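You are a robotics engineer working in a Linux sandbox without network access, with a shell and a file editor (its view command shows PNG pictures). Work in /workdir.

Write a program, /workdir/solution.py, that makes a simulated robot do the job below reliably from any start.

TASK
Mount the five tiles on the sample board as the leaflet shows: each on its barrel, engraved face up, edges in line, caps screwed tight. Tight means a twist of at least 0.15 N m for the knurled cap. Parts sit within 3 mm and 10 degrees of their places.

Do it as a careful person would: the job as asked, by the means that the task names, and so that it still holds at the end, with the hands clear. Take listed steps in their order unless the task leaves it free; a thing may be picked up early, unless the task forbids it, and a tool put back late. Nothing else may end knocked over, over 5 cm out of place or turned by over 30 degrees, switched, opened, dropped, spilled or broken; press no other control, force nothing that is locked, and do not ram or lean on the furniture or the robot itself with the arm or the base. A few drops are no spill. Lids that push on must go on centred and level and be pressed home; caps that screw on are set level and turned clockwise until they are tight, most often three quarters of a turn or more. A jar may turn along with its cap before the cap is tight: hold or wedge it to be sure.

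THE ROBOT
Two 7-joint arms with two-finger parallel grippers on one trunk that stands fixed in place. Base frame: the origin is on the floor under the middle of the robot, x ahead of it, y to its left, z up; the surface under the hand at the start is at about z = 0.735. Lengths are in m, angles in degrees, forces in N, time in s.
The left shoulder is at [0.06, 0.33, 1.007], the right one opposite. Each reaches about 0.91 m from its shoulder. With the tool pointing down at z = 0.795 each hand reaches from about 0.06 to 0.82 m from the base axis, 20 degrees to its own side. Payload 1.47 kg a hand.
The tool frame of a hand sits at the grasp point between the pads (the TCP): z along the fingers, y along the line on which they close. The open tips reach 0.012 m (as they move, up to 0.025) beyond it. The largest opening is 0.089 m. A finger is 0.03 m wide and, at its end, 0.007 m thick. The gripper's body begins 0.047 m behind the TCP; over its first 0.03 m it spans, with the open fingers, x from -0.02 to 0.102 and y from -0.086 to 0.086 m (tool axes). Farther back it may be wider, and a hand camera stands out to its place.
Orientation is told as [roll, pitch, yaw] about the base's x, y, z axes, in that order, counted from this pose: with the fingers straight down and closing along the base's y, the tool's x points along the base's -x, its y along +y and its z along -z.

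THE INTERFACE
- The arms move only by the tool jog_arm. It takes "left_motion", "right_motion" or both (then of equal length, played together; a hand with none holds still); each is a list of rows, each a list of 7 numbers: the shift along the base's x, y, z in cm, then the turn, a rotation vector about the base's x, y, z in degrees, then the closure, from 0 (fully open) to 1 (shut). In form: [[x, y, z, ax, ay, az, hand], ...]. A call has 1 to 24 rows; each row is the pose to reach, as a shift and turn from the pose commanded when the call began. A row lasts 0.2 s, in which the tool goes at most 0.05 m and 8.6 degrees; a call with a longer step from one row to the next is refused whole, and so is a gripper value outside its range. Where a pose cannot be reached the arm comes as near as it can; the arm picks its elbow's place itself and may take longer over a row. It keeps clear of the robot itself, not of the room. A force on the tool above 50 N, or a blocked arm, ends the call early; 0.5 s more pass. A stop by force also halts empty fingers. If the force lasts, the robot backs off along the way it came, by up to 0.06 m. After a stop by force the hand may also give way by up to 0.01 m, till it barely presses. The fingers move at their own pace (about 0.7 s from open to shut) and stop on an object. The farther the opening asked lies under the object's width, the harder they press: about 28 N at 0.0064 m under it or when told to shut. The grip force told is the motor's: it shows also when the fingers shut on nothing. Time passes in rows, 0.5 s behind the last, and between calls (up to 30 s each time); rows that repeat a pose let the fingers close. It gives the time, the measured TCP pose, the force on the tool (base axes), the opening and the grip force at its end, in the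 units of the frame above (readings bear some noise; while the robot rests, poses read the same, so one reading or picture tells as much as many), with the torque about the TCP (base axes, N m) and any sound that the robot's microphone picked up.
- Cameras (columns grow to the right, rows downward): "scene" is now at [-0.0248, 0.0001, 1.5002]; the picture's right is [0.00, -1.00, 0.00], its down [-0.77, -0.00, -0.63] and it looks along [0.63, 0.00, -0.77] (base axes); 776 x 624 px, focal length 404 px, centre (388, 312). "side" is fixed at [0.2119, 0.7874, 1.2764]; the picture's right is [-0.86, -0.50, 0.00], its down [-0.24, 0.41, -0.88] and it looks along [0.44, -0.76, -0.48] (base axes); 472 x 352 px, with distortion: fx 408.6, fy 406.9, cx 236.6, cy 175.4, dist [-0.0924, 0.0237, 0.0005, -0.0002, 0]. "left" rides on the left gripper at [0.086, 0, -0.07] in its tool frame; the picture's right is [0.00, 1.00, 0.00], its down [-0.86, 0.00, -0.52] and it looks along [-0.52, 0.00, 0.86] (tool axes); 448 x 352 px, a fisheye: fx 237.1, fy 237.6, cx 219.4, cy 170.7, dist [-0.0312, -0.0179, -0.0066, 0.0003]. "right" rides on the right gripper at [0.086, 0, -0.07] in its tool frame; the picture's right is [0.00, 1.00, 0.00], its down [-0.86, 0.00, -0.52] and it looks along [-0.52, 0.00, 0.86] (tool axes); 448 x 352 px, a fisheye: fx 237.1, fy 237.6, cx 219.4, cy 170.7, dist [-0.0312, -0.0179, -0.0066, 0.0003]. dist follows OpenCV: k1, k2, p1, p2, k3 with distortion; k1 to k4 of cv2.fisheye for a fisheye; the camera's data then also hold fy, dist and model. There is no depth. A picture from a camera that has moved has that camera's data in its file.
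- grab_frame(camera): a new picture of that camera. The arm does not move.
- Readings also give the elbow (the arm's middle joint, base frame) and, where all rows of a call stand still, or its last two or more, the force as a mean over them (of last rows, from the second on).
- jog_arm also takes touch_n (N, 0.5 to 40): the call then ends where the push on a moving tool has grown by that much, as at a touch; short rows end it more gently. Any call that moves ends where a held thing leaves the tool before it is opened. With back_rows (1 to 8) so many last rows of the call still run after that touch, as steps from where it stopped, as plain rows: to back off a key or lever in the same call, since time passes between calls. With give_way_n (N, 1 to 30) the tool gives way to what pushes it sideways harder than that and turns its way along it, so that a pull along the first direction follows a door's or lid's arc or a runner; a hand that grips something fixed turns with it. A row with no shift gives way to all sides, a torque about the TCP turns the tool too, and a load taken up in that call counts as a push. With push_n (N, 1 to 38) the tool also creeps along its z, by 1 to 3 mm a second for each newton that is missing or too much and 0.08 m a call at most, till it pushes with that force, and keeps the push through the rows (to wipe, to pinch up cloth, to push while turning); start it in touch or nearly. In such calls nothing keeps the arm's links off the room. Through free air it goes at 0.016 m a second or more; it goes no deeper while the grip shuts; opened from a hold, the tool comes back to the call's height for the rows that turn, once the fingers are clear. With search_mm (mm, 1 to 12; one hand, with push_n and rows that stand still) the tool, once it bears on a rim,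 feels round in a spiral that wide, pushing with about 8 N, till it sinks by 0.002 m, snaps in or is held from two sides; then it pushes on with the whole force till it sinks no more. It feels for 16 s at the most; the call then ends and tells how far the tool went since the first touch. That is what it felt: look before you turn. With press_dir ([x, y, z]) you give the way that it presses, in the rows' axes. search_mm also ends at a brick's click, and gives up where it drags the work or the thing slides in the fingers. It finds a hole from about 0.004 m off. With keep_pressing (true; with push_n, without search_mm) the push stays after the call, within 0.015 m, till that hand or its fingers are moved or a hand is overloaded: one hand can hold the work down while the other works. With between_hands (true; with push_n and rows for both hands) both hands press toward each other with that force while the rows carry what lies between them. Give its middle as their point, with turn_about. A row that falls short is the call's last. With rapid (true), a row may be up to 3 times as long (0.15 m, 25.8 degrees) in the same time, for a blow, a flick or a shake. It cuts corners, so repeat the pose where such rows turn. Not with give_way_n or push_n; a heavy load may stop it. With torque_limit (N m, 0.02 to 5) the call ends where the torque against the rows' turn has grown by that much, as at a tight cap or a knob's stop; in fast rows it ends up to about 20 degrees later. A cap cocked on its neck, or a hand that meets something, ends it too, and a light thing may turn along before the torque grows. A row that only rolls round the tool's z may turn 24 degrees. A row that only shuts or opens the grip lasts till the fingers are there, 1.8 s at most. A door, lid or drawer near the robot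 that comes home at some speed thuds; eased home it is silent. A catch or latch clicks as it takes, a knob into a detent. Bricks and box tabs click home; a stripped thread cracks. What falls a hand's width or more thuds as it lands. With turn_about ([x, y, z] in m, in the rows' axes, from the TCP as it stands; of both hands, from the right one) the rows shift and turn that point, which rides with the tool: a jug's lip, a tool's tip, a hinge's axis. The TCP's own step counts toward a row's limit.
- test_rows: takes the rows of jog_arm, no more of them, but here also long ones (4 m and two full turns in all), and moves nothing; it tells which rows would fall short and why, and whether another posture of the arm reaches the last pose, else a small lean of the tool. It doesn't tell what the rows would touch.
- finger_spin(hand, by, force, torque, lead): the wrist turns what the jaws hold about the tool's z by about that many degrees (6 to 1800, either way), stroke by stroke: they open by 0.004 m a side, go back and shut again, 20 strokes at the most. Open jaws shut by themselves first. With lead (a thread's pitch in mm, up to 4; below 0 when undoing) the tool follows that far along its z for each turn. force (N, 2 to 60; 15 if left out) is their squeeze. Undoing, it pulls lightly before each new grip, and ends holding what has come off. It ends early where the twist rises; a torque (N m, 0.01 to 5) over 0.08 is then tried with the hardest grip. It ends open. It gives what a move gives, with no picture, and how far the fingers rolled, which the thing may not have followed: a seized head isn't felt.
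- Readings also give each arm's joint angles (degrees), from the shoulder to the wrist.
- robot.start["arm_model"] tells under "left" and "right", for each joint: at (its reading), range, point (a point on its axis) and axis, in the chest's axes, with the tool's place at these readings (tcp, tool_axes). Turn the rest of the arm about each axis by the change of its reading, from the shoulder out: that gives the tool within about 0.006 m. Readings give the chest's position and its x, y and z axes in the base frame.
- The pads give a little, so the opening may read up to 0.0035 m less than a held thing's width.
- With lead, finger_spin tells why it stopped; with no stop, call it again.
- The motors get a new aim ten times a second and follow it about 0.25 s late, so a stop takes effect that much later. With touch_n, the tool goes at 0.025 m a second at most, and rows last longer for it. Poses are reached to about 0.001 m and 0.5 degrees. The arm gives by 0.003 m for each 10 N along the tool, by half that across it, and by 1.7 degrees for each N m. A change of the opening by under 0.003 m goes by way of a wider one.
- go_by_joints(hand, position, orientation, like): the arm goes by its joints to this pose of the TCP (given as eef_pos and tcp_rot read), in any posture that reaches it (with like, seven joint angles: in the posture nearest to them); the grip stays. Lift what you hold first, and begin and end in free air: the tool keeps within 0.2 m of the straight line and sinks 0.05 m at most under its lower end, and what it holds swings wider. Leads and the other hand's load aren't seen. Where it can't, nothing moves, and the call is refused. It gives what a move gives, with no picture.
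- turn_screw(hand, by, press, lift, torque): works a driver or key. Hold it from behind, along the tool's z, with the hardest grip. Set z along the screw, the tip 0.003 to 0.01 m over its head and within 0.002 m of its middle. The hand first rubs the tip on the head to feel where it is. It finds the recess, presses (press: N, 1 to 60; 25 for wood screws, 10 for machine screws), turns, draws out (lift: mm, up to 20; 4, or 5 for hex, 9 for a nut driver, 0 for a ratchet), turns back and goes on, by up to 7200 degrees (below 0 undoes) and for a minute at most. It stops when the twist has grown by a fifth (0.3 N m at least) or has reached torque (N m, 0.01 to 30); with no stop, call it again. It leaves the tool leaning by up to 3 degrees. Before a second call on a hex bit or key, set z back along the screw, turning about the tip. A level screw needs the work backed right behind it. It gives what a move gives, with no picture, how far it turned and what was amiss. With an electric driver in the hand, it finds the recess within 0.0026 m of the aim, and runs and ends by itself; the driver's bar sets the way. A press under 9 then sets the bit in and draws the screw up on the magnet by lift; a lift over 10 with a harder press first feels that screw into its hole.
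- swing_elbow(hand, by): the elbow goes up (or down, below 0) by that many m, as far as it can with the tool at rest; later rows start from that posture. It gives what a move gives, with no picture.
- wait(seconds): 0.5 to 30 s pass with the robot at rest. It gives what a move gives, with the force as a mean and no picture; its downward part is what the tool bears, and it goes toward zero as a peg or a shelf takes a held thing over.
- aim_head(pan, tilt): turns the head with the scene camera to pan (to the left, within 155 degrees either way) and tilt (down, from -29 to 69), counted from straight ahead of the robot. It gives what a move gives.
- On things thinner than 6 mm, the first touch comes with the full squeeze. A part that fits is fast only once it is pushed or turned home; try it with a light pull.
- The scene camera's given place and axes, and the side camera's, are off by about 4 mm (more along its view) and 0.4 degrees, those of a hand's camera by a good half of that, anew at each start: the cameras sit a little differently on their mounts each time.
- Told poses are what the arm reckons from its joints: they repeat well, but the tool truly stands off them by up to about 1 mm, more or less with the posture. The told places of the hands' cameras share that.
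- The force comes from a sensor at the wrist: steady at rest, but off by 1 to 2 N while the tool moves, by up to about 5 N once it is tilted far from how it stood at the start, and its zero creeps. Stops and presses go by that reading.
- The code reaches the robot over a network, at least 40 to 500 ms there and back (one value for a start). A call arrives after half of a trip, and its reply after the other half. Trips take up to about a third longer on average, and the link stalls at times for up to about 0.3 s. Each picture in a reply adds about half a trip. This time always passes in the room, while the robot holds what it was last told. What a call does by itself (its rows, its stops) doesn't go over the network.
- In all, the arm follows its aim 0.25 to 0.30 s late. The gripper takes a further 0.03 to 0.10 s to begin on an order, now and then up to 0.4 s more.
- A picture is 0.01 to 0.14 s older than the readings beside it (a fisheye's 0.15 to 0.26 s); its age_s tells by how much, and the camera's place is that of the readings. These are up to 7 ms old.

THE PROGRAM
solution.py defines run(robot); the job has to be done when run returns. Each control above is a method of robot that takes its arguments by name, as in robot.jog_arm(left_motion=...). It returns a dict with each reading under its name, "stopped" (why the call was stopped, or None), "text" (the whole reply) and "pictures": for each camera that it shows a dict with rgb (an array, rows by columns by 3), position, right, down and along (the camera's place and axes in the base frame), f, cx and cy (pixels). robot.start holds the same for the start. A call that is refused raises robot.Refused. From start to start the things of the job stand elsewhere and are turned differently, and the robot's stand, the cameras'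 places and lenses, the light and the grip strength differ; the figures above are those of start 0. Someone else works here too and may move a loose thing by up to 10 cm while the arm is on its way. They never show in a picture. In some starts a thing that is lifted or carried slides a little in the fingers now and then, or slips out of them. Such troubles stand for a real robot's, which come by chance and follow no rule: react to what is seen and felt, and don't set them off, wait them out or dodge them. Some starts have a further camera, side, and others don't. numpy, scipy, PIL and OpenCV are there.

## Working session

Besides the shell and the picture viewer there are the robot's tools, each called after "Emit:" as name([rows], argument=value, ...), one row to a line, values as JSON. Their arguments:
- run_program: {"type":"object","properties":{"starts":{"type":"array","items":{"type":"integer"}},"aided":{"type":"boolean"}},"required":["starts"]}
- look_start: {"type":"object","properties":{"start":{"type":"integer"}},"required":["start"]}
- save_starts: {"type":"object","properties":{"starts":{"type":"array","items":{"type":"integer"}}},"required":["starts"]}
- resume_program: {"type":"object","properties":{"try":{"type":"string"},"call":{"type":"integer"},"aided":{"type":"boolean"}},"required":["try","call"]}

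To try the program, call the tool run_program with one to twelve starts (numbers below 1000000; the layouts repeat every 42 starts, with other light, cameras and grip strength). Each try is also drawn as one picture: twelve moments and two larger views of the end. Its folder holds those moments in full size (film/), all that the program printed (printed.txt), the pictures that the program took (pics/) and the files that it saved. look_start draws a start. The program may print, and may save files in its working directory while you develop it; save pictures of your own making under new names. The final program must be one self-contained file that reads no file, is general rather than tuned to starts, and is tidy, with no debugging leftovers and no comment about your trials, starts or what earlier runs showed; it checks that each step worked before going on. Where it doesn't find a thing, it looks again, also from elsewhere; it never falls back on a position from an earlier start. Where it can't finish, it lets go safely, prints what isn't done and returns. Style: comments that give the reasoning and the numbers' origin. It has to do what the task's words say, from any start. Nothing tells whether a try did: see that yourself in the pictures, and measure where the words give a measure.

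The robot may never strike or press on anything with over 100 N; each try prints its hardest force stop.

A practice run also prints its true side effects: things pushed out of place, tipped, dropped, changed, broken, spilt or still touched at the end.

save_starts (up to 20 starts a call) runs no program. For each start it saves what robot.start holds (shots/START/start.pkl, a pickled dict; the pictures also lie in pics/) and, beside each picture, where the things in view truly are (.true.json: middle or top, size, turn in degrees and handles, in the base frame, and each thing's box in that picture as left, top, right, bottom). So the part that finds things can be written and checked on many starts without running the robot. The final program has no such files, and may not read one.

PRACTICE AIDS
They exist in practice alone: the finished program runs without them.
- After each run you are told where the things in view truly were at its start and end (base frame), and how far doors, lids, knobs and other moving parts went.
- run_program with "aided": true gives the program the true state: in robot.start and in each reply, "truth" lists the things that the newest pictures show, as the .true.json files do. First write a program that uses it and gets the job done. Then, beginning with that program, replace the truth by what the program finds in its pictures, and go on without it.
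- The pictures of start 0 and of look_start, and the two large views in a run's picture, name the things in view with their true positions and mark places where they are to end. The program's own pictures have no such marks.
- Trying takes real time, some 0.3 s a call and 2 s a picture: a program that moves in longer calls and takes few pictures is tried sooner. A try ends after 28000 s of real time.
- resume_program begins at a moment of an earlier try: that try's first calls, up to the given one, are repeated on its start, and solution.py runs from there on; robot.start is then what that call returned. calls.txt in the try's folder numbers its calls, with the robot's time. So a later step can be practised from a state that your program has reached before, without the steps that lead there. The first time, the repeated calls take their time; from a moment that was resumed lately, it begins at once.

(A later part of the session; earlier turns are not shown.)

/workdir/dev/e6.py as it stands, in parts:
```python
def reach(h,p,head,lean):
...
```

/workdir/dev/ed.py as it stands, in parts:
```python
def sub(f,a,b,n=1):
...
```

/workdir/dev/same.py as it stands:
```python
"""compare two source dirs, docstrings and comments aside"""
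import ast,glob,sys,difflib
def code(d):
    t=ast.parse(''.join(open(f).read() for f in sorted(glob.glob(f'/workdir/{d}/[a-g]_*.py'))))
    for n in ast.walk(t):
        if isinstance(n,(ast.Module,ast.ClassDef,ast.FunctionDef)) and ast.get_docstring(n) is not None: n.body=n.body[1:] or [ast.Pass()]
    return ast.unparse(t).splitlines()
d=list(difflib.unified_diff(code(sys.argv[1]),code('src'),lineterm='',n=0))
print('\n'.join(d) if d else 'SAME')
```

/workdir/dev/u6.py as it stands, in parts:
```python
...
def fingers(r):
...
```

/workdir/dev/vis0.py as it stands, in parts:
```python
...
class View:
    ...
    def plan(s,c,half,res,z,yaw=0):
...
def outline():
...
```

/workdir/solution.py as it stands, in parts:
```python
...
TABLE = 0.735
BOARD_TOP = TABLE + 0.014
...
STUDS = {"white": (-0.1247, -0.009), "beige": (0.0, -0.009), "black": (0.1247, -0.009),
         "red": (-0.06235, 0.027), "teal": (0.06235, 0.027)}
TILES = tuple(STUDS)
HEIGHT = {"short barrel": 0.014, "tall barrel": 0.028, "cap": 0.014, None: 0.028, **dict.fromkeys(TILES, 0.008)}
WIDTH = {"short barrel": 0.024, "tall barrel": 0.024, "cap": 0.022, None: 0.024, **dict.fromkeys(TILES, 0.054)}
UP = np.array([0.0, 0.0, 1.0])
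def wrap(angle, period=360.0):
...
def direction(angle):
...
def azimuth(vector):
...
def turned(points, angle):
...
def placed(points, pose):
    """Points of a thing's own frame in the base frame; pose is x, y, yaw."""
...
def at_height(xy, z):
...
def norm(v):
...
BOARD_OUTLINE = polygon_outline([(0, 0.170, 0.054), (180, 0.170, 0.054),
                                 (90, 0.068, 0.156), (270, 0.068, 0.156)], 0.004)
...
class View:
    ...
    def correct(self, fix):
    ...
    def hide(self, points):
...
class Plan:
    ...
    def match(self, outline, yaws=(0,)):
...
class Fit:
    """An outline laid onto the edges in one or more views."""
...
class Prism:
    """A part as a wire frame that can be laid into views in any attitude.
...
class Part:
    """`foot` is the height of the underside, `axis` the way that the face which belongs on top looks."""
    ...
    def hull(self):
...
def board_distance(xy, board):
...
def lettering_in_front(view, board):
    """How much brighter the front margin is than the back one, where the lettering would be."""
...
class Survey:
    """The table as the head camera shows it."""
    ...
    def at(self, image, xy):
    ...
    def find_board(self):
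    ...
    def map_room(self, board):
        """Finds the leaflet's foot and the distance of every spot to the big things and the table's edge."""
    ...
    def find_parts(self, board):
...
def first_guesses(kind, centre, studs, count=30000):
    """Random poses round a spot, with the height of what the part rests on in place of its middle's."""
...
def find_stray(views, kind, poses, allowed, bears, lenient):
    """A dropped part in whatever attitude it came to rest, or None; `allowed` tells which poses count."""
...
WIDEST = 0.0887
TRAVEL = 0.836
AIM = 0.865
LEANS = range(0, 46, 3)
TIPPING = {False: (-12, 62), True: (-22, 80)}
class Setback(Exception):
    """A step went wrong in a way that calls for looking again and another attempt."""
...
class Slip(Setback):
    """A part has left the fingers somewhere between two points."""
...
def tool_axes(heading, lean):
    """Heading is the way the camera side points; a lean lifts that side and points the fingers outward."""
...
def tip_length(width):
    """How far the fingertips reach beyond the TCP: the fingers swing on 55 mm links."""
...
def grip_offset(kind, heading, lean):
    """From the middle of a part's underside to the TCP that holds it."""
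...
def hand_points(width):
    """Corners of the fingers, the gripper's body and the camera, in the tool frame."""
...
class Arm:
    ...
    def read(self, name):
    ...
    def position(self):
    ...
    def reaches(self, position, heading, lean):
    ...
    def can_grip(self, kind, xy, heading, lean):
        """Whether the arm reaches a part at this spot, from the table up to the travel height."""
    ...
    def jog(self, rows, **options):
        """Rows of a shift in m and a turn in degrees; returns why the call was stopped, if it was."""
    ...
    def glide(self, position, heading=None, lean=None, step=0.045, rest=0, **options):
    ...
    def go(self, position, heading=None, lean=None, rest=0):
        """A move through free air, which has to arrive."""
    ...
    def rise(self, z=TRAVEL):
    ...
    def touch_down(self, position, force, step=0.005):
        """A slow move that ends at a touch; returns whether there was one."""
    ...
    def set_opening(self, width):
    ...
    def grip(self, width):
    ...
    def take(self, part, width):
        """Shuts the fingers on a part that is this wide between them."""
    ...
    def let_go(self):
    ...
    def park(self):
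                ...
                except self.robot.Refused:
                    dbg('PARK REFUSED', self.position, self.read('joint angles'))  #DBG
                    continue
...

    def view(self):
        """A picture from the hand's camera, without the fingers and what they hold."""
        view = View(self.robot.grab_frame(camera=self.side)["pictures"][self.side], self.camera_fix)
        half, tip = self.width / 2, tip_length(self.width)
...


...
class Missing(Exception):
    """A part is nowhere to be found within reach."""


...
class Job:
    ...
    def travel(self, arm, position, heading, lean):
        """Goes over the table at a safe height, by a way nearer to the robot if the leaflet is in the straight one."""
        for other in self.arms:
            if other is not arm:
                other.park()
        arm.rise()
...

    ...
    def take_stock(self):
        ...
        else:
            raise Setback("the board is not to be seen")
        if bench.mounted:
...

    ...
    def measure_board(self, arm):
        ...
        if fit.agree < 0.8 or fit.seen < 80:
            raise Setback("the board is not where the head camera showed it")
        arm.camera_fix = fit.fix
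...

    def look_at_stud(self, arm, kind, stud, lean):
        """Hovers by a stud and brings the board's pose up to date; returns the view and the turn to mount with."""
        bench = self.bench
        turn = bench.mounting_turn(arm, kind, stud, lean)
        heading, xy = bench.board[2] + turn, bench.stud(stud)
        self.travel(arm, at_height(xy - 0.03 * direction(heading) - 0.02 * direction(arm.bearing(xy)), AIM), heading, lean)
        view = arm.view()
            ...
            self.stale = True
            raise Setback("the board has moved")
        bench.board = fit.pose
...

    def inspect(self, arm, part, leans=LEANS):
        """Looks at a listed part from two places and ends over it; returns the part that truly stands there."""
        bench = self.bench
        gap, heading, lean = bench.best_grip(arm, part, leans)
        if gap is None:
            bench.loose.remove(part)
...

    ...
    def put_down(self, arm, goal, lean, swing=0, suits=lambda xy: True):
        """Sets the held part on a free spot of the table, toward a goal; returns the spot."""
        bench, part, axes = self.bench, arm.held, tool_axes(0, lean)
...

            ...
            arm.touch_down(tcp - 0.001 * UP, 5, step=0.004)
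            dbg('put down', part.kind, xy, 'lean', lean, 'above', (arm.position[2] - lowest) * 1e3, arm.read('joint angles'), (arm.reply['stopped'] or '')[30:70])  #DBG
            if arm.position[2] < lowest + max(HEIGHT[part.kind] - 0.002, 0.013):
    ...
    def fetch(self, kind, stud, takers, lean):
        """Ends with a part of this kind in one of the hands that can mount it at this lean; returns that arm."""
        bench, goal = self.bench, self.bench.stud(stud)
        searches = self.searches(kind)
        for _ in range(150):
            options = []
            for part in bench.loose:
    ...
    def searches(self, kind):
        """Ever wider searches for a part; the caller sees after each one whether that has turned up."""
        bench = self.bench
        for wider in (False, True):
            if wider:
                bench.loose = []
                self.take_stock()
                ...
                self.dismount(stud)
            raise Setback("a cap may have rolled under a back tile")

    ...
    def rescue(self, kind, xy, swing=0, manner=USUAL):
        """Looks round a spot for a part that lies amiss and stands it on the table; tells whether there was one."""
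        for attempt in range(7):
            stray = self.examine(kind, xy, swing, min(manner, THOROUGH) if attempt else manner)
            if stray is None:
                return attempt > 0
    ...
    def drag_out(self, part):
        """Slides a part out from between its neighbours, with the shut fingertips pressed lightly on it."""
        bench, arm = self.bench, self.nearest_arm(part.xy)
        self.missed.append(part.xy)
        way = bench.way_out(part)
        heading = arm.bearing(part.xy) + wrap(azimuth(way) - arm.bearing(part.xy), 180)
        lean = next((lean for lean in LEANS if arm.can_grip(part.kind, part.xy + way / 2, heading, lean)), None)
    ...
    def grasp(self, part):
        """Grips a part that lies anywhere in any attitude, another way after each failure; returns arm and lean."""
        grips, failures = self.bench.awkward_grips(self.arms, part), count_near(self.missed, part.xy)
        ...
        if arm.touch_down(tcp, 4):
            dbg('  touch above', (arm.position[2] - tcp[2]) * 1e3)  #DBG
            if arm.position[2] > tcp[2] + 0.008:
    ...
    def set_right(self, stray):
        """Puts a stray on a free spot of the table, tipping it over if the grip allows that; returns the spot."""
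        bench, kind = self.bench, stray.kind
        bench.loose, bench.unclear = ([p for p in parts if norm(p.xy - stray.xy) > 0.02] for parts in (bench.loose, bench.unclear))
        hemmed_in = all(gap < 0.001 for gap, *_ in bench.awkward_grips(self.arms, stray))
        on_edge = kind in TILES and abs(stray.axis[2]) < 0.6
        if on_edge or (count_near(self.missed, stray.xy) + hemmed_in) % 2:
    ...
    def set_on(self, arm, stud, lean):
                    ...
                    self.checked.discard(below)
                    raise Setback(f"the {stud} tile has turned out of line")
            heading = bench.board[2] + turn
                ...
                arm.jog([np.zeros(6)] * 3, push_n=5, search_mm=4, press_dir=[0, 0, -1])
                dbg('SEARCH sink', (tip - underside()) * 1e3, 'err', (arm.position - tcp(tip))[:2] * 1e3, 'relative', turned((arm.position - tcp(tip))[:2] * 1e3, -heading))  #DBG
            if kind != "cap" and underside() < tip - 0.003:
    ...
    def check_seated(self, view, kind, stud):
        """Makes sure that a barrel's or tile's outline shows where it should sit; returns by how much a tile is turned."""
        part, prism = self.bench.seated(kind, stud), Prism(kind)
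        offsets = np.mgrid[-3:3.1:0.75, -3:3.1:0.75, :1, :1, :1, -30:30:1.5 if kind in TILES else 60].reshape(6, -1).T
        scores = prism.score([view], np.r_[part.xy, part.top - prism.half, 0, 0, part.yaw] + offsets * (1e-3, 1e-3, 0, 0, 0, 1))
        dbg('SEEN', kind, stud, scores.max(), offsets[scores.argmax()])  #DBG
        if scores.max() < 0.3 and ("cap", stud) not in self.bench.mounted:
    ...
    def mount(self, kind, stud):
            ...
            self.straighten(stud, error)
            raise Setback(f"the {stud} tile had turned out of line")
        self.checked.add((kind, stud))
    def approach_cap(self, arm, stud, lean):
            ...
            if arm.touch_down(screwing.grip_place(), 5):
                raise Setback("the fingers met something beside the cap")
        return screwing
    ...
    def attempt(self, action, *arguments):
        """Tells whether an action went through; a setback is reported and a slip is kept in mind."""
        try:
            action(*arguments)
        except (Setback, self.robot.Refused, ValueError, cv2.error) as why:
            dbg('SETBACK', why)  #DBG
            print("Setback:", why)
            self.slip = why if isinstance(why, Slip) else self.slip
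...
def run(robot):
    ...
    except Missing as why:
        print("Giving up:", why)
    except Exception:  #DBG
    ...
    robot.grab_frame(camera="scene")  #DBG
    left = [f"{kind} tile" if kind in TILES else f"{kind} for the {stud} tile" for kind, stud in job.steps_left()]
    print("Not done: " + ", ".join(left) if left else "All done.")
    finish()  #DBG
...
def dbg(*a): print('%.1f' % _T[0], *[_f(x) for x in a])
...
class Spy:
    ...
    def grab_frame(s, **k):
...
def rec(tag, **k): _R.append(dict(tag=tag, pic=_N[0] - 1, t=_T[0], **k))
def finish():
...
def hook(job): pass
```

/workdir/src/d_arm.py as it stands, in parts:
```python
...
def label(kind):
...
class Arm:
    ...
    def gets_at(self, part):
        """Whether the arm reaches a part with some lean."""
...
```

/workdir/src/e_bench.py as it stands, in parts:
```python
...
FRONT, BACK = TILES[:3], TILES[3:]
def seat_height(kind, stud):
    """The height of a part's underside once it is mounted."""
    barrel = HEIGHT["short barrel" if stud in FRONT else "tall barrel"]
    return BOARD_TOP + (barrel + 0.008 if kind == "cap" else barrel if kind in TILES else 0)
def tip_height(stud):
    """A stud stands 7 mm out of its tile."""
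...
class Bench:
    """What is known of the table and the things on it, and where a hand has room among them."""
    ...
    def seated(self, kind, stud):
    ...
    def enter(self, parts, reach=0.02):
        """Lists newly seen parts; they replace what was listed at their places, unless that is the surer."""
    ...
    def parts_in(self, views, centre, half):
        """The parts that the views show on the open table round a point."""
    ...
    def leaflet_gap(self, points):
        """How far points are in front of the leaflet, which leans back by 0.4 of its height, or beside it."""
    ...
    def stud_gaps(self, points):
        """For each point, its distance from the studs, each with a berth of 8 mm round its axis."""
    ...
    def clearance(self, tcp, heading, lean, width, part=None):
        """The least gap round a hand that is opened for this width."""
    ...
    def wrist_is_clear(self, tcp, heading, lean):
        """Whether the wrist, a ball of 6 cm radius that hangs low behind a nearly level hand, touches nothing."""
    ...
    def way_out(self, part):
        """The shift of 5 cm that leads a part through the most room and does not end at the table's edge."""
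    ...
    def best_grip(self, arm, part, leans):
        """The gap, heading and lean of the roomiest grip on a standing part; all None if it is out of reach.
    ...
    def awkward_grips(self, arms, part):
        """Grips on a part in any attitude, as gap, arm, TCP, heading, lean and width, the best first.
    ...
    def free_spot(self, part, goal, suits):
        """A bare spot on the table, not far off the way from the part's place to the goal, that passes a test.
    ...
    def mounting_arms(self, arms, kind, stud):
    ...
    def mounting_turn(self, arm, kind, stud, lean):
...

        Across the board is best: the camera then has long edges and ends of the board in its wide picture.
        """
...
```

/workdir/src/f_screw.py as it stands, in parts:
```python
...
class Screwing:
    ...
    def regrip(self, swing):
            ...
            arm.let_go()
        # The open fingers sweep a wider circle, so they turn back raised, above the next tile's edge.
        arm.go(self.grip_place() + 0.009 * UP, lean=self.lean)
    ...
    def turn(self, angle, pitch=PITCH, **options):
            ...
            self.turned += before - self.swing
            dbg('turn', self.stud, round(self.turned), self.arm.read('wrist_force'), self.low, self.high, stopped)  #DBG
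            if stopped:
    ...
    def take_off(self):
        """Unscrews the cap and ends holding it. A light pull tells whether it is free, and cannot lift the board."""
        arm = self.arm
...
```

```bash
cd /workdir && cd dev && python3 - <<'E'
from ed import sub
sub('f_screw.py',"A light pull tells whether it is free, and cannot lift the board.","A light pull tells whether it is free.")
sub('f_screw.py',"# The open fingers sweep a wider circle, so they turn back raised, above the next tile's edge.","# The hand wanders by a millimetre or two as it rolls, so it turns back raised, well clear of the tile.")
sub('e_bench.py',"Across the board is best: the camera then has long edges and ends of the board in its wide picture.","Across the board is best, as the picture's long side then lies along it and shows most of its outline.")
E
cd .. && cat > src/g_job.py <<'E'


# ======== The job ========

STEPS = ([("short barrel", stud) for stud in FRONT] + [("tall barrel", stud) for stud in BACK]
         + [(stud, stud) for stud in TILES] + [("cap", stud) for stud in TILES])

# The manners of looking for a stray. A thorough look also tries tiles that lean on a stud; a lenient one also takes a
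# weak match. Both risk a false find, so they come last, each from another swing, as a part may hide behind another.
USUAL, THOROUGH, LENIENT = range(3)
CLOSER_LOOKS = ((80, THOROUGH), (-80, THOROUGH), (0, THOROUGH), (40, LENIENT), (-40, LENIENT), (0, LENIENT))


class Missing(Exception):
    """A part is nowhere to be found within reach."""


def count_near(places, xy):
    """How many of the places lie within a barrel's radius of a point, or of each of many."""
    return sum(norm(xy - place) < 0.012 for place in places)


class Job:
    """Works through the steps. One arm works at a time while the other is parked, so they cannot meet."""

    def __init__(self, robot):
        self.robot = robot
        self.arms = [Arm(robot, "right"), Arm(robot, "left")]
        self.bench = Bench()
        self.screwings = {stud: Screwing(self.bench, stud) for stud in STUDS}
        self.stale = True               # the board has to be found anew
        self.slip = None                # a slip that has not been cleared up yet
        self.missed = []                # places where a grip has failed
        self.doubted = []               # places where a close look has not shown the listed part
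        self.checked = set()            # steps whose result has been seen
        self.bared = False              # the back tiles have been taken off once, in search of a cap
        self.cap_top = np.array([1.0, 0, 0])    # the way that a lying cap's closed end is taken to look

    # ---- Moving about

    def nearest_arm(self, point):
        return min(self.arms, key=lambda arm: norm(point[:2] - arm.shoulder[:2]))

    def travel(self, arm, position, heading, lean):
        """Goes over the table at a safe height, by a way nearer to the robot if the leaflet is in the straight one.

        It ends with a row at rest, since a hand camera's picture is a quarter of a second older than its pose.
        """
        for other in self.arms:
            if other is not arm:
                other.park()
        arm.rise()
        hand = hand_points(WIDEST)
        if self.bench.survey and any(self.bench.leaflet_gap(place + hand @ axes.T).min() < 0.005
                                     for place, axes in arm.way(position, heading, lean)[:-1]):
            dbg('DETOUR')  #DBG
            for end, turn in ((arm.position, ()), (position, (heading, lean))):
                nearer = np.clip(norm(end[:2] - arm.shoulder[:2]) - 0.5, 0, 0.15)
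                arm.go(end - at_height(nearer * direction(arm.bearing(end)), 0), *turn)
        arm.go(position, heading, lean, rest=1)

    # ---- Looking

    def take_stock(self):
        """Finds the board, the leaflet and the loose parts, with the arms out of the head camera's way."""
        bench = self.bench
        for arm in self.arms:
            arm.park()
        for pan, tilt in ((None, None), (8, 52), (-5, 45), (20, 58)):
            if pan is not None:
                self.robot.aim_head(pan=pan, tilt=tilt)
            view = View(self.robot.grab_frame(camera="scene")["pictures"]["scene"])
            board = Survey(view).find_board()
            if board is not None:
                break
        else:
            raise Setback("the board is not to be seen")
        if bench.mounted:       # parts may hide the lettering, but the board has not been turned right round
            board[2] = bench.board[2] + wrap(board[2] - bench.board[2], 180)
        bench.board, self.stale = board, True
        for arm in [arm for arm in self.arms if not arm.camera_fix.any()] or [self.nearest_arm(board)]:
            self.measure_board(arm)
        # The board, now known well, shows how the head camera sits: off by about 4 mm, more along its view, and by
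        # 0.4 degrees (0.007 rad).
        Fit([view], BOARD_OUTLINE, bench.board, BOARD_TOP, (0.025, 0.008, 0.004),
            (0, 0, 0, 0, 0, 0.004, 0.004, 0.008, 0.007, 0.007, 0.007), True)
        survey = Survey(view)
        survey.map_room(bench.board)
        bench.survey, self.stale = survey, False
        bench.enter([part for part in survey.find_parts(bench.board) if self.nearest_arm(part.xy).gets_at(part)], 0.025)
        dbg('stock', bench.board, survey.leaflet, [(p.kind, p.xy) for p in bench.loose])  #DBG

    def board_view(self, view):
        """Masks the mounted tiles, which stand in front of the board's outline."""
        for part in self.bench.on_studs():
            if part.kind in TILES:
                view.hide(part.hull())
        return view

    def measure_board(self, arm):
        """Measures the board's pose, and how the hand's camera sits on its mount, from three swings.

        The camera's error turns with the hand and the board does not, so the fit can tell the two apart.
        """
        start = self.bench.board
        arm.set_opening(WIDEST)
        bearing = arm.bearing(start)
        distance = min(norm(start[:2] - arm.shoulder[:2]), 0.66)    # as far as an upright hand gets with these swings
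        views = []
        for swing in (-80, 0, 80) if arm.side == "right" else (80, 0, -80):
            spot = arm.shoulder[:2] + distance * direction(bearing) - 0.04 * direction(bearing + swing)
            self.travel(arm, at_height(spot, 0.88), bearing + swing, 0)
            views.append(self.board_view(arm.view()))
        for view in views:
            view.correct(np.zeros(6))
        # The head camera may be 2 cm off at this distance, so a match within 3 cm gives the fit its start.
        plans = [Plan(view, start[:2], 0.22, 0.002, BOARD_TOP) for view in views]
        score = sum(plan.match(BOARD_OUTLINE, start[2] + np.array([-1.5, 0, 1.5]))[0] for plan in plans)
        near = norm(plans[0].xy - start[:2]) < 0.03
        fit = Fit(views, BOARD_OUTLINE, [*plans[0].xy[near][score[near].argmax()], start[2]], BOARD_TOP,
                  (0.012, 0.005, 0.002), (0.02, 0.02, 5, 0.0002, 0, 0.003, 0.003, 0.005, 0.005, 0.005, 0.005), True)
        dbg('calib', arm.side, fit.pose, fit.fix * 1e3, fit.seen, fit.agree)  #DBG
        if fit.agree < 0.8 or fit.seen < 80:
            raise Setback("the board is not where the head camera showed it")
        arm.camera_fix = fit.fix
        reverse = not self.bench.mounted and sum(lettering_in_front(view, fit.pose) for view in views) < 0
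        self.bench.board = fit.pose + (0, 0, 180 * reverse)

    def look_at_stud(self, arm, kind, stud, lean):
        """Hovers by a stud and brings the board's pose up to date; returns the view and the turn to mount with.

        The board lies loose and may have shifted. Measured in the posture that mounts the part, its pose also takes
        up the arm's own error there. The hand hovers a little short, so that what it holds does not hide the stud.
        """
        bench = self.bench
        turn = bench.mounting_turn(arm, kind, stud, lean)
        heading, xy = bench.board[2] + turn, bench.stud(stud)
        spot = xy - 0.03 * direction(heading) - 0.02 * direction(arm.bearing(xy))
        self.travel(arm, at_height(spot, AIM), heading, lean)
        view = arm.view()
        fit = Fit([self.board_view(copy.deepcopy(view))], BOARD_OUTLINE, bench.board, BOARD_TOP, (0.008, 0.004, 0.002),
                  (0.004, 0.004, 2, 0.0002, 0.0005), True)
        dbg('track', (fit.pose - bench.board) * (1e3, 1e3, 1), 'raised', fit.raised * 1e3, fit.seen, fit.agree)  #DBG
        if fit.agree < 0.7 or fit.seen < 30:
            self.stale = True
            raise Setback("the board has moved")
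        bench.board = fit.pose
        return view, turn

    def inspect(self, arm, part, leans=LEANS):
        """Looks at a listed part from two places and ends over it; returns the part that truly stands there.

        The pictures are searched for 10 cm round, as far as somebody may have moved it.
        """
        bench = self.bench
        gap, heading, lean = bench.best_grip(arm, part, leans)
        if gap is None:
            bench.loose.remove(part)
            return None
        arm.set_opening(WIDTH[part.kind] + 0.012)
        over = part.xy + grip_offset(part.kind, heading, lean)[:2]
        views = []
        for xy, z in ((over - 0.04 * (direction(heading) + direction(arm.bearing(over))), AIM), (over, TRAVEL)):
            self.travel(arm, at_height(xy, z), heading, lean)
            views.append(arm.view())
        seen = bench.parts_in(views, part.xy, 0.10)
        rec('inspect', centre=part.xy, fix=arm.camera_fix, board=bench.board, seen=[(p.kind, p.xy, p.yaw, p.axis[2]) for p in seen], heading=heading, lean=lean)  #DBG
        found = min(seen, key=lambda p: norm(p.xy - part.xy), default=None)
        bench.loose.remove(part)
        if found and norm(found.xy - part.xy) < 0.028 and found.axis[2] > 0:
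            found.sure = True
        else:
            found = None
            bench.unclear.append(Part(None, part.xy))
            self.doubted.append(part.xy)
        bench.enter([p for p in seen if p.axis[2] > 0])
        dbg('look', part.kind, part.xy, '->', found and (found.kind, (found.xy - part.xy) * 1e3), [(p.kind, p.xy) for p in seen if p is not found])  #DBG
        return found

    # ---- Picking up and putting down

    def pick(self, arm, part, leans):
        """Picks up a standing part; returns the lean used, or None if the part has to be sought anew."""
        kind = part.kind
        for _ in range(4):
            # After two failures at one place, or with no room for the fingers, the part is moved to a better spot.
            if count_near(self.missed + self.doubted, part.xy) >= 2:
                self.rescue(kind, self.set_right(part))
                return None
            expected, part = part, self.inspect(arm, part, leans)
            if part is None or part.kind != kind:
                return None
            gap, heading, lean = self.bench.best_grip(arm, part, leans)
            if gap is None:
                return None
            # The last look has to be from about the pose that grips, so that little time and error come in between.
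            if norm(part.xy - expected.xy) < 0.015 and abs(wrap(heading - arm.heading)) < 45 > abs(lean - arm.lean) < 7:
                break
        tcp = at_height(part.xy, TABLE) + grip_offset(kind, heading, lean)
        dbg('pick', arm.side, kind, 'gap', gap, 'swing', wrap(heading - arm.bearing(part.xy)), 'lean', lean)  #DBG
        if gap < 0.001:
            self.rescue(kind, self.set_right(part))
            return None
        arm.go(tcp + 0.05 * UP, heading, lean)
        self.missed.append(part.xy)     # counts as a failure until the grip has been checked
        if arm.touch_down(tcp, 5) and arm.position[2] > tcp[2] + 0.002:
            raise Setback(f"the fingers met something beside the {label(kind)}")
        arm.take(part, WIDTH[kind])
        self.forget_failures(part.xy)
        self.bench.loose.remove(part)
        arm.rise()
        return lean

    def put_down(self, arm, goal, lean, swing=0, suits=lambda xy: True):
        """Sets the held part on a free spot of the table, toward a goal; returns the spot."""
        bench, part, axes = self.bench, arm.held, tool_axes(0, lean)
        lowest = TABLE - (hand_points(arm.width) @ axes[2]).min()       # where the hand itself would touch the table

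        def pose(xy):
            heading = arm.bearing(xy) + swing
            return at_height(xy - turned((axes @ arm.offset)[:2], heading), lowest), heading, lean

        def fits(xy):
            heading = arm.bearing(xy) + swing
            return (suits(xy) and all(arm.can_grip(part.kind, xy, heading, a) for a in (arm.grip_lean, lean))
                    and bench.clearance(*pose(xy), WIDTH[part.kind]) > 0.005 and bench.wrist_is_clear(*pose(xy)))

        for _ in range(2):
            xy = bench.free_spot(part, goal, fits)
            tcp, heading, _ = pose(xy)
            for a in dict.fromkeys((arm.grip_lean, lean)):      # a new lean is taken up only over the spot
                self.travel(arm, at_height(tcp[:2], TRAVEL), heading, a)
            arm.glide(tcp + 0.04 * UP, step=0.02)
            arm.touch_down(tcp - 0.001 * UP, 5, step=0.004)
            dbg('put down', part.kind, xy, 'lean', lean, 'above', (arm.position[2] - lowest) * 1e3, arm.read('joint angles'), (arm.reply['stopped'] or '')[30:70])  #DBG
            if arm.position[2] < lowest + max(HEIGHT[part.kind] - 0.002, 0.013):
                break
            bench.unclear.append(Part(None, xy))        # the touch came too early, so something is there
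        bench.loose.append(Part(part.kind, xy, heading))
        arm.let_go()
        arm.rise()
        return xy

    def fetch(self, kind, stud, takers, lean):
        """Ends with a part of this kind in one of the hands that can mount it at this lean; returns that arm.

        A part has to be gripped at the lean at which it is mounted, or it would not be level over the stud. One that
        cannot be is first brought to a spot where it can, if need be by the other arm.
        """
        bench, goal = self.bench, self.bench.stud(stud)
        searches = self.searches(kind)

        def in_reach(xy):
            """With 1 cm and half the angle between a tile's flats to spare."""
            return any(arm.can_grip(kind, xy + 0.01 * direction(arm.bearing(xy)), arm.bearing(xy) + 32, lean)
                       for arm in takers)

        for _ in range(150):        # more rounds than there are parts and searches
            options = []
            for part in bench.loose:
                if part.kind == kind or (kind not in TILES and part.kind not in TILES and not part.sure):
                    gaps = {arm: bench.best_grip(arm, part, [lean])[0] for arm in takers}
                    direct = [arm for arm, gap in gaps.items() if gap is not None and gap > 0.002]
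                    arm = min(direct, key=lambda a: a.parked) if direct else self.nearest_arm(part.xy)
                    # In order of weight: the kind is known, no second grip, no change of arms, a short way.
                    cost = 3 * (part.kind != kind) + (not direct) + 0.3 * arm.parked + norm(part.xy - goal)
                    options.append((cost, part, arm, bool(direct)))
            if not options:
                if not next(searches, False):
                    break
                continue
            _, part, arm, direct = min(options, key=lambda option: option[0])
            if part.kind != kind:
                self.inspect(arm, part)
                continue
            used = self.pick(arm, part, [lean] if direct else LEANS)
            if used is not None and direct:
                return arm
            if used is not None:
                self.put_down(arm, goal, used, suits=in_reach)
        raise Missing(f"no {label(kind)} is to be found")

    # ---- Parts that have gone astray

    def board_spots(self):
        """Three spots from which looks, each good for 9 cm round, cover the board."""
        return list(placed([(-0.125, 0), (0, 0), (0.125, 0)], self.bench.board))

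    def searches(self, kind):
        """Ever wider searches for a part; the caller sees after each one whether that has turned up.

        First the places that were unclear, then the head camera, then a hand camera over the board and the whole
        table, then the board from other sides.
        """
        bench = self.bench
        for wider in (False, True):
            if wider:
                bench.loose = []
                self.take_stock()
                yield True
            while bench.unclear:
                place = bench.unclear[-1]
                self.rescue(kind, place.xy)
                bench.unclear = [p for p in bench.unclear if norm(p.xy - place.xy) > 0.04]
                yield True
        grid = np.mgrid[0.43:1:0.15, -0.6:0.75:0.15].reshape(2, -1).T
        grid = grid[(bench.survey.at(bench.survey.to_edge, grid) > -0.05) & (board_distance(grid, bench.board) > 0)]
        for xy in self.board_spots() + sorted(grid, key=lambda xy: xy[0] + 0.5 * abs(xy[1] - bench.board[1])):
            self.rescue(kind, xy)
            yield True
        for look in CLOSER_LOOKS:
            for xy in self.board_spots():
                self.rescue(kind, xy, *look)
                yield True
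        # The back tiles stand 28 mm above the board, high enough for a cap to roll under them and out of sight.
        if kind == "cap" and not self.bared:
            self.bared = True
            self.slip = Slip(kind, *map(bench.stud, BACK))
            for stud in BACK:
                self.dismount(stud)
            raise Setback("a cap may have rolled under a back tile")

    def dismount(self, stud):
        """Takes a tile, and its cap if it has one, off to the table. Their steps are then due again."""
        bench = self.bench
        if ("cap", stud) in bench.mounted:
            self.checked.discard(("cap", stud))
            (arm, *_), lean = bench.mounting_arms(self.arms, "cap", stud)
            self.approach_cap(arm, stud, lean).take_off()
            self.put_down(arm, bench.stud(stud), lean)
        arm, lean = self.grasp(bench.seated(stud, stud))
        bench.mounted.remove((stud, stud))
        self.put_down(arm, bench.stud(stud), lean)

    def clear_up(self):
        """Looks along the way of a slip and over the board, where the part would be in the way of the next one."""
        kind, path = self.slip.kind, self.slip.path
        spots = self.board_spots()
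        for xy in path:
            if min(norm(xy - spots)) > 0.09:
                spots.append(xy)
        for xy in sorted(spots, key=lambda xy: norm(xy - path[1])):
            if self.rescue(kind, xy):
                break
        self.slip = None

    def rescue(self, kind, xy, swing=0, manner=USUAL):
        """Looks round a spot for a part that lies amiss and stands it on the table; tells whether there was one.

        That may take several moves, and after each the part is looked at again.
        """
        for attempt in range(7):
            stray = self.examine(kind, xy, swing, min(manner, THOROUGH) if attempt else manner)
            if stray is None:
                return attempt > 0
            xy = self.set_right(stray)
        return True

    def look_round(self, xy, swing):
        """Up to three views of a spot, 6 cm apart, from as low a lean as reaches; and the heading that they have.

        With a lean of 12 degrees the camera looks down steeply, and the hand stands back so that the spot is in front
        of the fingers. Each further degree needs 2.4 mm more.
        """
        arm = self.nearest_arm(xy)
        heading, views = arm.bearing(xy) + swing, []
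        for ahead, aside in ((0, 0.06), (0, -0.06), (0.025, 0)):
            for lean in range(12, 50, 6):
                place = at_height(xy + turned((ahead - 0.033 - 0.0024 * lean, aside), heading), AIM)
                hand = place + hand_points(WIDEST) @ tool_axes(heading, lean).T
                if arm.reaches(place, heading, lean) and self.bench.leaflet_gap(hand).min() > 0.02:
                    arm.set_opening(WIDEST)
                    self.travel(arm, place, heading, lean)
                    views.append(arm.view())
                    break
        return views, heading

    def examine(self, kind, xy, swing, manner):
        """Lists the parts that stand round a spot; returns one of this kind that lies amiss there, or None."""
        bench = self.bench
        views, heading = self.look_round(xy, swing)
        if len(views) < 2:
            return None
        dbg('EXAMINE', kind, xy, len(views))  #DBG
        rec('examine', kind=kind, centre=xy, fix=self.nearest_arm(xy).camera_fix, board=bench.board, mounted=list(bench.mounted), n=len(views))  #DBG

        def alike(part):
            return (part.kind in TILES) == (kind in TILES)

        def untried(xy):
            """Where six grips and drags have come to nothing, there is no part."""
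            return count_near(self.missed, xy) < 6

        standing = bench.parts_in(views, xy, 0.1)
        bench.enter([p for p in standing if p.axis[2] > 0])
        for part in standing:
            if part.axis[2] < 0 and alike(part) and untried(part.xy):
                return Part(kind, part.xy, part.yaw, axis=part.axis)
        if kind in TILES and any(part.kind == kind for part in standing):
            return None
        # Known parts of like shape are masked, lest they be taken for the stray; a barrel under its tile needs no mask.
        on_studs = bench.on_studs()
        solids = on_studs + [p for p in bench.loose if p.kind in TILES and not alike(p)]
        for part in filter(alike, standing + on_studs):
            if not any(norm(p.xy - part.xy) < 0.001 and p.kind in TILES and p.foot > part.foot for p in on_studs):
                for view in views:
                    view.hide(part.hull())

        def allowed(middles):
            """Not within another thing, not off the table, and no cap where a bare stud's tip looks like one."""
            place = middles[:, :2]
            free = bench.gaps(middles, solids) > (0.001 if kind in TILES else 0.003)
            if kind == "cap":
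                free &= bench.stud_gaps(middles) > 0.001
            for tile in bench.loose:
                if tile.kind in TILES and tile.kind != kind and alike(tile):
                    free &= norm(place - tile.xy) > 0.015
            return free & untried(place) & (bench.survey.at(bench.survey.to_edge, place) > -0.025)

        guesses = first_guesses(kind, xy, [bench.stud(name) for name in STUDS if manner != USUAL])
        stray = find_stray(views, kind, guesses, allowed, bench.bears, manner == LENIENT)
        if stray is None:
            return None
        beneath = [p.top for p in on_studs if p.distance(stray.xy) < 0 and p.foot < stray.foot + 0.003]
        stray.foot = max([stray.foot] + beneath)
        # The outline does not tell a part's ends apart. A barrel's are alike; for a cap the guess is tried, and
        # corrected when the cap turns out to stand on its head.
        if kind not in TILES and abs(stray.axis[2]) < 0.85:
            toward = self.cap_top if kind == "cap" else np.r_[direction(heading), 0]
            stray.axis = stray.axis * np.copysign(1, stray.axis[:2] @ toward[:2])
            stray.yaw = azimuth(stray.axis)
        else:
            stray.axis = stray.axis * np.sign(stray.axis[2])
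        return stray

    def forget_failures(self, xy):
        for places in (self.missed, self.doubted):
            places[:] = [place for place in places if not count_near([place], xy)]

    def drag_out(self, part):
        """Slides a part out from between its neighbours, with the shut fingertips pressed lightly on it.

        That also lays a tile flat that stands on its edge. A push of 3 N gives less drag than it takes to slide the
        board. Returns about where the part now is.
        """
        bench, arm = self.bench, self.nearest_arm(part.xy)
        self.missed.append(part.xy)
        way = bench.way_out(part)
        heading = arm.bearing(part.xy) + wrap(azimuth(way) - arm.bearing(part.xy), 180)
        lean = next((lean for lean in LEANS if arm.can_grip(part.kind, part.xy + way / 2, heading, lean)), None)
        if lean is None:
            raise Setback(f"the {label(part.kind)} lies out of reach")
        tips = at_height(part.xy + 0.15 * way, part.foot)
        tcp = tips - tool_axes(heading, lean) @ (-0.015 * (lean > 0), 0, tip_length(0))
        arm.set_opening(0)
        self.travel(arm, at_height(tcp[:2], TRAVEL + 0.005), heading, lean)
        touched = arm.touch_down(tcp + 0.002 * UP, 2.5, step=0.004)
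        dbg('DRAG', part.kind, part.xy, part.foot, part.axis, 'way', way, 'touched', touched, (arm.position[2] - tcp[2]) * 1e3)  #DBG
        if touched:
            arm.jog([[*(t * way), 0, 0, 0, 0] for t in np.linspace(0.1, 1, 10)], push_n=3, press_dir=[0, 0, -1])
            dbg('  dragged', (arm.position - tcp) * 1e3, arm.read('wrist_force'))  #DBG
        arm.rise()
        return part.xy + way / 2

    def grasp(self, part):
        """Grips a part that lies anywhere in any attitude, another way after each failure; returns arm and lean."""
        grips, failures = self.bench.awkward_grips(self.arms, part), count_near(self.missed, part.xy)
        self.missed.append(part.xy)
        if not grips:
            raise Setback(f"the {label(part.kind)} lies out of reach")
        gap, arm, tcp, heading, lean, width = grips[failures // 2 % len(grips)]
        dbg('GRASP', arm.side, part.kind, part.xy, part.foot, part.axis, 'swing', wrap(heading - arm.bearing(part.xy)), 'lean', lean, 'width', width, 'gap', gap)  #DBG
        arm.set_opening(width + 0.014)
        self.travel(arm, at_height(tcp[:2], TRAVEL + 0.005), heading, lean)
        # A touch within a tile's thickness of the aim is what the part lies on, and the pads still reach the part.
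        if arm.touch_down(tcp, 4):
            dbg('  touch above', (arm.position[2] - tcp[2]) * 1e3)  #DBG
            if arm.position[2] > tcp[2] + 0.008:
                raise Setback(f"the fingers met something beside the {label(part.kind)}")
            arm.go(arm.position + 0.0015 * UP)
        self.missed.append(part.xy)
        arm.take(part, width)
        self.forget_failures(part.xy)
        return arm, lean

    def set_right(self, stray):
        """Puts a stray on a free spot of the table, tipping it over if the grip allows that; returns the spot.

        A part that is hemmed in is dragged first. Fingers that have met something beside it are followed by a drag,
        and a drag that has not moved it by a grip.
        """
        bench, kind = self.bench, stray.kind
        bench.loose = [p for p in bench.loose if norm(p.xy - stray.xy) > 0.02]
        bench.unclear = [p for p in bench.unclear if norm(p.xy - stray.xy) > 0.02]
        hemmed_in = all(gap < 0.001 for gap, *_ in bench.awkward_grips(self.arms, stray))
        on_edge = kind in TILES and abs(stray.axis[2]) < 0.6
        if on_edge or (count_near(self.missed, stray.xy) + hemmed_in) % 2:
            return self.drag_out(stray)
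        arm, lean = self.grasp(stray)
        axis = stray.axis @ arm.axes
        # A part that stays lying is put down pointing away from the shoulder, as the grip that tips it needs.
        swing = np.clip(wrap(arm.heading - stray.yaw), -100, 100) if abs(stray.axis[2]) < 0.85 else 0
        tipping = TIPPING[kind in TILES]
        lean = tipping[1] if lean < 0 else lean
        arm.rise()

        def suits(xy):
            """Far enough out for a level hand, near enough for that grip, and with room to roll short of the edge."""
            return (norm(xy - arm.shoulder[:2]) > 0.42 and arm.can_grip(kind, xy, arm.bearing(xy), tipping[0])
                    and norm(xy - stray.xy) > 0.06 and bench.survey.at(bench.survey.to_edge, xy) > 0.08)

        try:
            xy = self.put_down(arm, stray.xy, lean, swing, suits)
        except NoRoom:      # up to this lean the wrist stays above the table
            xy = self.put_down(arm, stray.xy, min(lean, 68), swing, suits)
        self.cap_top = arm.axes @ axis
        if lean == tipping[1]:
            arm.park()      # which brings the elbow back up
        return xy

    # ---- Mounting

    def set_on(self, arm, stud, lean):
        """Lowers the held part onto its stud, and checks by the depth that the stud has entered."""
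        bench, kind = self.bench, arm.held.kind
        tip, seat = tip_height(stud), seat_height(kind, stud)

        def tcp(z):
            return at_height(bench.stud(stud), z) - tool_axes(heading, lean) @ arm.offset

        def underside():
            return (arm.position + arm.axes @ arm.offset)[2]

        for _ in range(3):
            view, turn = self.look_at_stud(arm, kind, stud, lean)
            # The part below is about to be covered, so it gets a last look.
            for below in [step for step in bench.mounted if step[1] == stud][-1:]:
                if abs(self.check_seated(view, *below)) > 5:
                    self.checked.discard(below)
                    raise Setback(f"the {stud} tile has turned out of line")
            # The way down starts high enough for a part that has slid down in the fingers by nearly its height.
            heading = bench.board[2] + turn
            arm.go(tcp(tip + max(HEIGHT[kind], 0.016)), heading, lean)
            if not arm.touch_down(tcp(tip + 0.004), 6):
                arm.touch_down(tcp(tip - 0.006), 6, step=0.0015)
            dbg('INSERT', kind, stud, 'sink', (tip - underside()) * 1e3, 'err', (arm.position - tcp(tip))[:2] * 1e3, arm.read('wrist_force'))  #DBG
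            # A cap sinks 3.3 mm before its thread begins; the others slide on. A part that stays higher bears on the
            # stud's tip, and the hand feels round for the bore.
            if underside() > tip - (0.0025 if kind == "cap" else 0.004):
                arm.jog([np.zeros(6)] * 3, push_n=5, search_mm=4, press_dir=[0, 0, -1])
                dbg('SEARCH sink', (tip - underside()) * 1e3, 'err', (arm.position - tcp(tip))[:2] * 1e3, 'relative', turned((arm.position - tcp(tip))[:2] * 1e3, -heading))  #DBG
            if kind != "cap" and underside() < tip - 0.003:
                for force in (3, 6):        # the second push gets past rubbing on the stud
                    if underside() > seat + 0.0015:
                        arm.touch_down(arm.position + (seat - 0.002 - underside()) * UP, force, step=0.004)
                dbg('SEAT', kind, stud, (underside() - seat) * 1e3)  #DBG
            if underside() < tip - (0.0025 if kind == "cap" else 0.008):
                bench.mounted.append((kind, stud))
                return
        # Either the part sits askew in the fingers or a stray lies in its way; a new grip and a search cure both.
        self.put_down(arm, bench.stud(stud), arm.grip_lean)
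        for look in CLOSER_LOOKS:
            if self.rescue(kind, bench.stud(stud), *look):
                break
        raise Setback(f"the {label(kind)} does not go onto its stud")

    def check_seated(self, view, kind, stud):
        """Makes sure that a barrel's or tile's outline shows where it should sit; returns by how much a tile is turned.

        The outline is sought within the 3 mm that the task allows. Under 0.3 the match is mere chance, and under 0.4
        too weak to tell an angle.
        """
        part, prism = self.bench.seated(kind, stud), Prism(kind)
        offsets = np.mgrid[-3:3.1:0.75, -3:3.1:0.75, :1, :1, :1, -30:30:1.5 if kind in TILES else 60].reshape(6, -1).T
        poses = np.r_[part.xy, part.top - prism.half, 0, 0, part.yaw] + offsets * (1e-3, 1e-3, 0, 0, 0, 1)
        scores = prism.score([view], poses)
        dbg('SEEN', kind, stud, scores.max(), offsets[scores.argmax()])  #DBG
        if scores.max() < 0.3 and ("cap", stud) not in self.bench.mounted:
            self.bench.mounted.remove((kind, stud))
            raise Slip(kind, part.xy, part.xy)
        return offsets[scores.argmax(), 5] * (kind in TILES and scores.max() > 0.4)

    def straighten(self, stud, error):
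        """Turns a tile on its stud back into line."""
        tile = self.bench.seated(stud, stud)
        tile.yaw += error
        arm, lean = self.grasp(tile)
        arm.held, heading = None, arm.heading - error
        arm.glide(at_height(tile.xy, tile.foot) - tool_axes(heading, lean) @ arm.offset, heading, lean, rest=1)
        arm.let_go()

    def approach_cap(self, arm, stud, lean):
        """Brings the open fingers round the cap on a stud, unless they hold it already; returns its Screwing."""
        screwing = self.screwings[stud]
        if not arm.held:
            arm.set_opening(WIDTH["cap"] + 0.012)
            self.look_at_stud(arm, "cap", stud, lean)
        holding = bool(arm.held)
        screwing.begin(arm, lean)
        if not holding:
            arm.go(np.r_[screwing.grip_place()[:2], TRAVEL])
            if arm.touch_down(screwing.grip_place(), 5):
                raise Setback("the fingers met something beside the cap")
        return screwing

    def mount(self, kind, stud):
        """Does one of the leaflet's steps, or what an earlier attempt has left of it, and looks at the result."""
        bench, screwing = self.bench, self.screwings[stud]
        self.checked.discard((kind, stud))
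        if self.stale or self.slip:
            self.take_stock()
        if self.slip:
            self.clear_up()
        takers, lean = bench.mounting_arms(self.arms, kind, stud)
        arm = min(takers, key=lambda arm: arm.parked)
        if (kind, stud) not in bench.mounted:
            arm = self.fetch(kind, stud, takers, lean)
            self.set_on(arm, stud, lean)
        if kind == "cap" and not screwing.tight:
            self.approach_cap(arm, stud, lean).tighten()
        if arm.closure == 1:
            arm.let_go()
        # A cap may drag its tile round as it gets tight. Half of the task's 10 degrees is let pass.
        shown = stud if kind == "cap" else kind
        error = self.check_seated(self.look_at_stud(arm, shown, stud, lean)[0], shown, stud)
        if abs(error) > 5:
            if kind == "cap":
                self.approach_cap(arm, stud, lean).loosen()
                arm.let_go()
            self.straighten(stud, error)
            raise Setback(f"the {stud} tile had turned out of line")
        self.checked.add((kind, stud))

    # ---- Going on after setbacks

    def recover(self):
        """Leaves both hands empty and parked; what one of them holds is set on the table first."""
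        for arm in self.arms:
            if arm.parked:
                continue
            if not arm.held:
                arm.let_go()
            else:
                self.put_down(arm, arm.position[:2], arm.grip_lean)
            arm.park()

    def attempt(self, action, *arguments):
        """Tells whether an action went through; a setback is reported and a slip is kept in mind.

        A refused move, or a picture that cannot be evaluated, is a setback like any other.
        """
        try:
            action(*arguments)
        except (Setback, self.robot.Refused, ValueError, cv2.error) as why:
            dbg('SETBACK', why)  #DBG
            if not isinstance(why, Setback): import traceback; traceback.print_exc(file=__import__('sys').stdout)  #DBG
            print("Setback:", why)
            self.slip = why if isinstance(why, Slip) else self.slip
            return False
        return True

    def come_clear(self):
        return any(self.attempt(self.recover) for _ in range(4))

    def steps_left(self):
        return [step for step in STEPS if step not in self.bench.mounted or step not in self.checked]

    def work(self):
        """Always takes the first step that is not done. Its attempts suffice to bring a part out of any attitude."""
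        attempts = dict.fromkeys(STEPS, 15)
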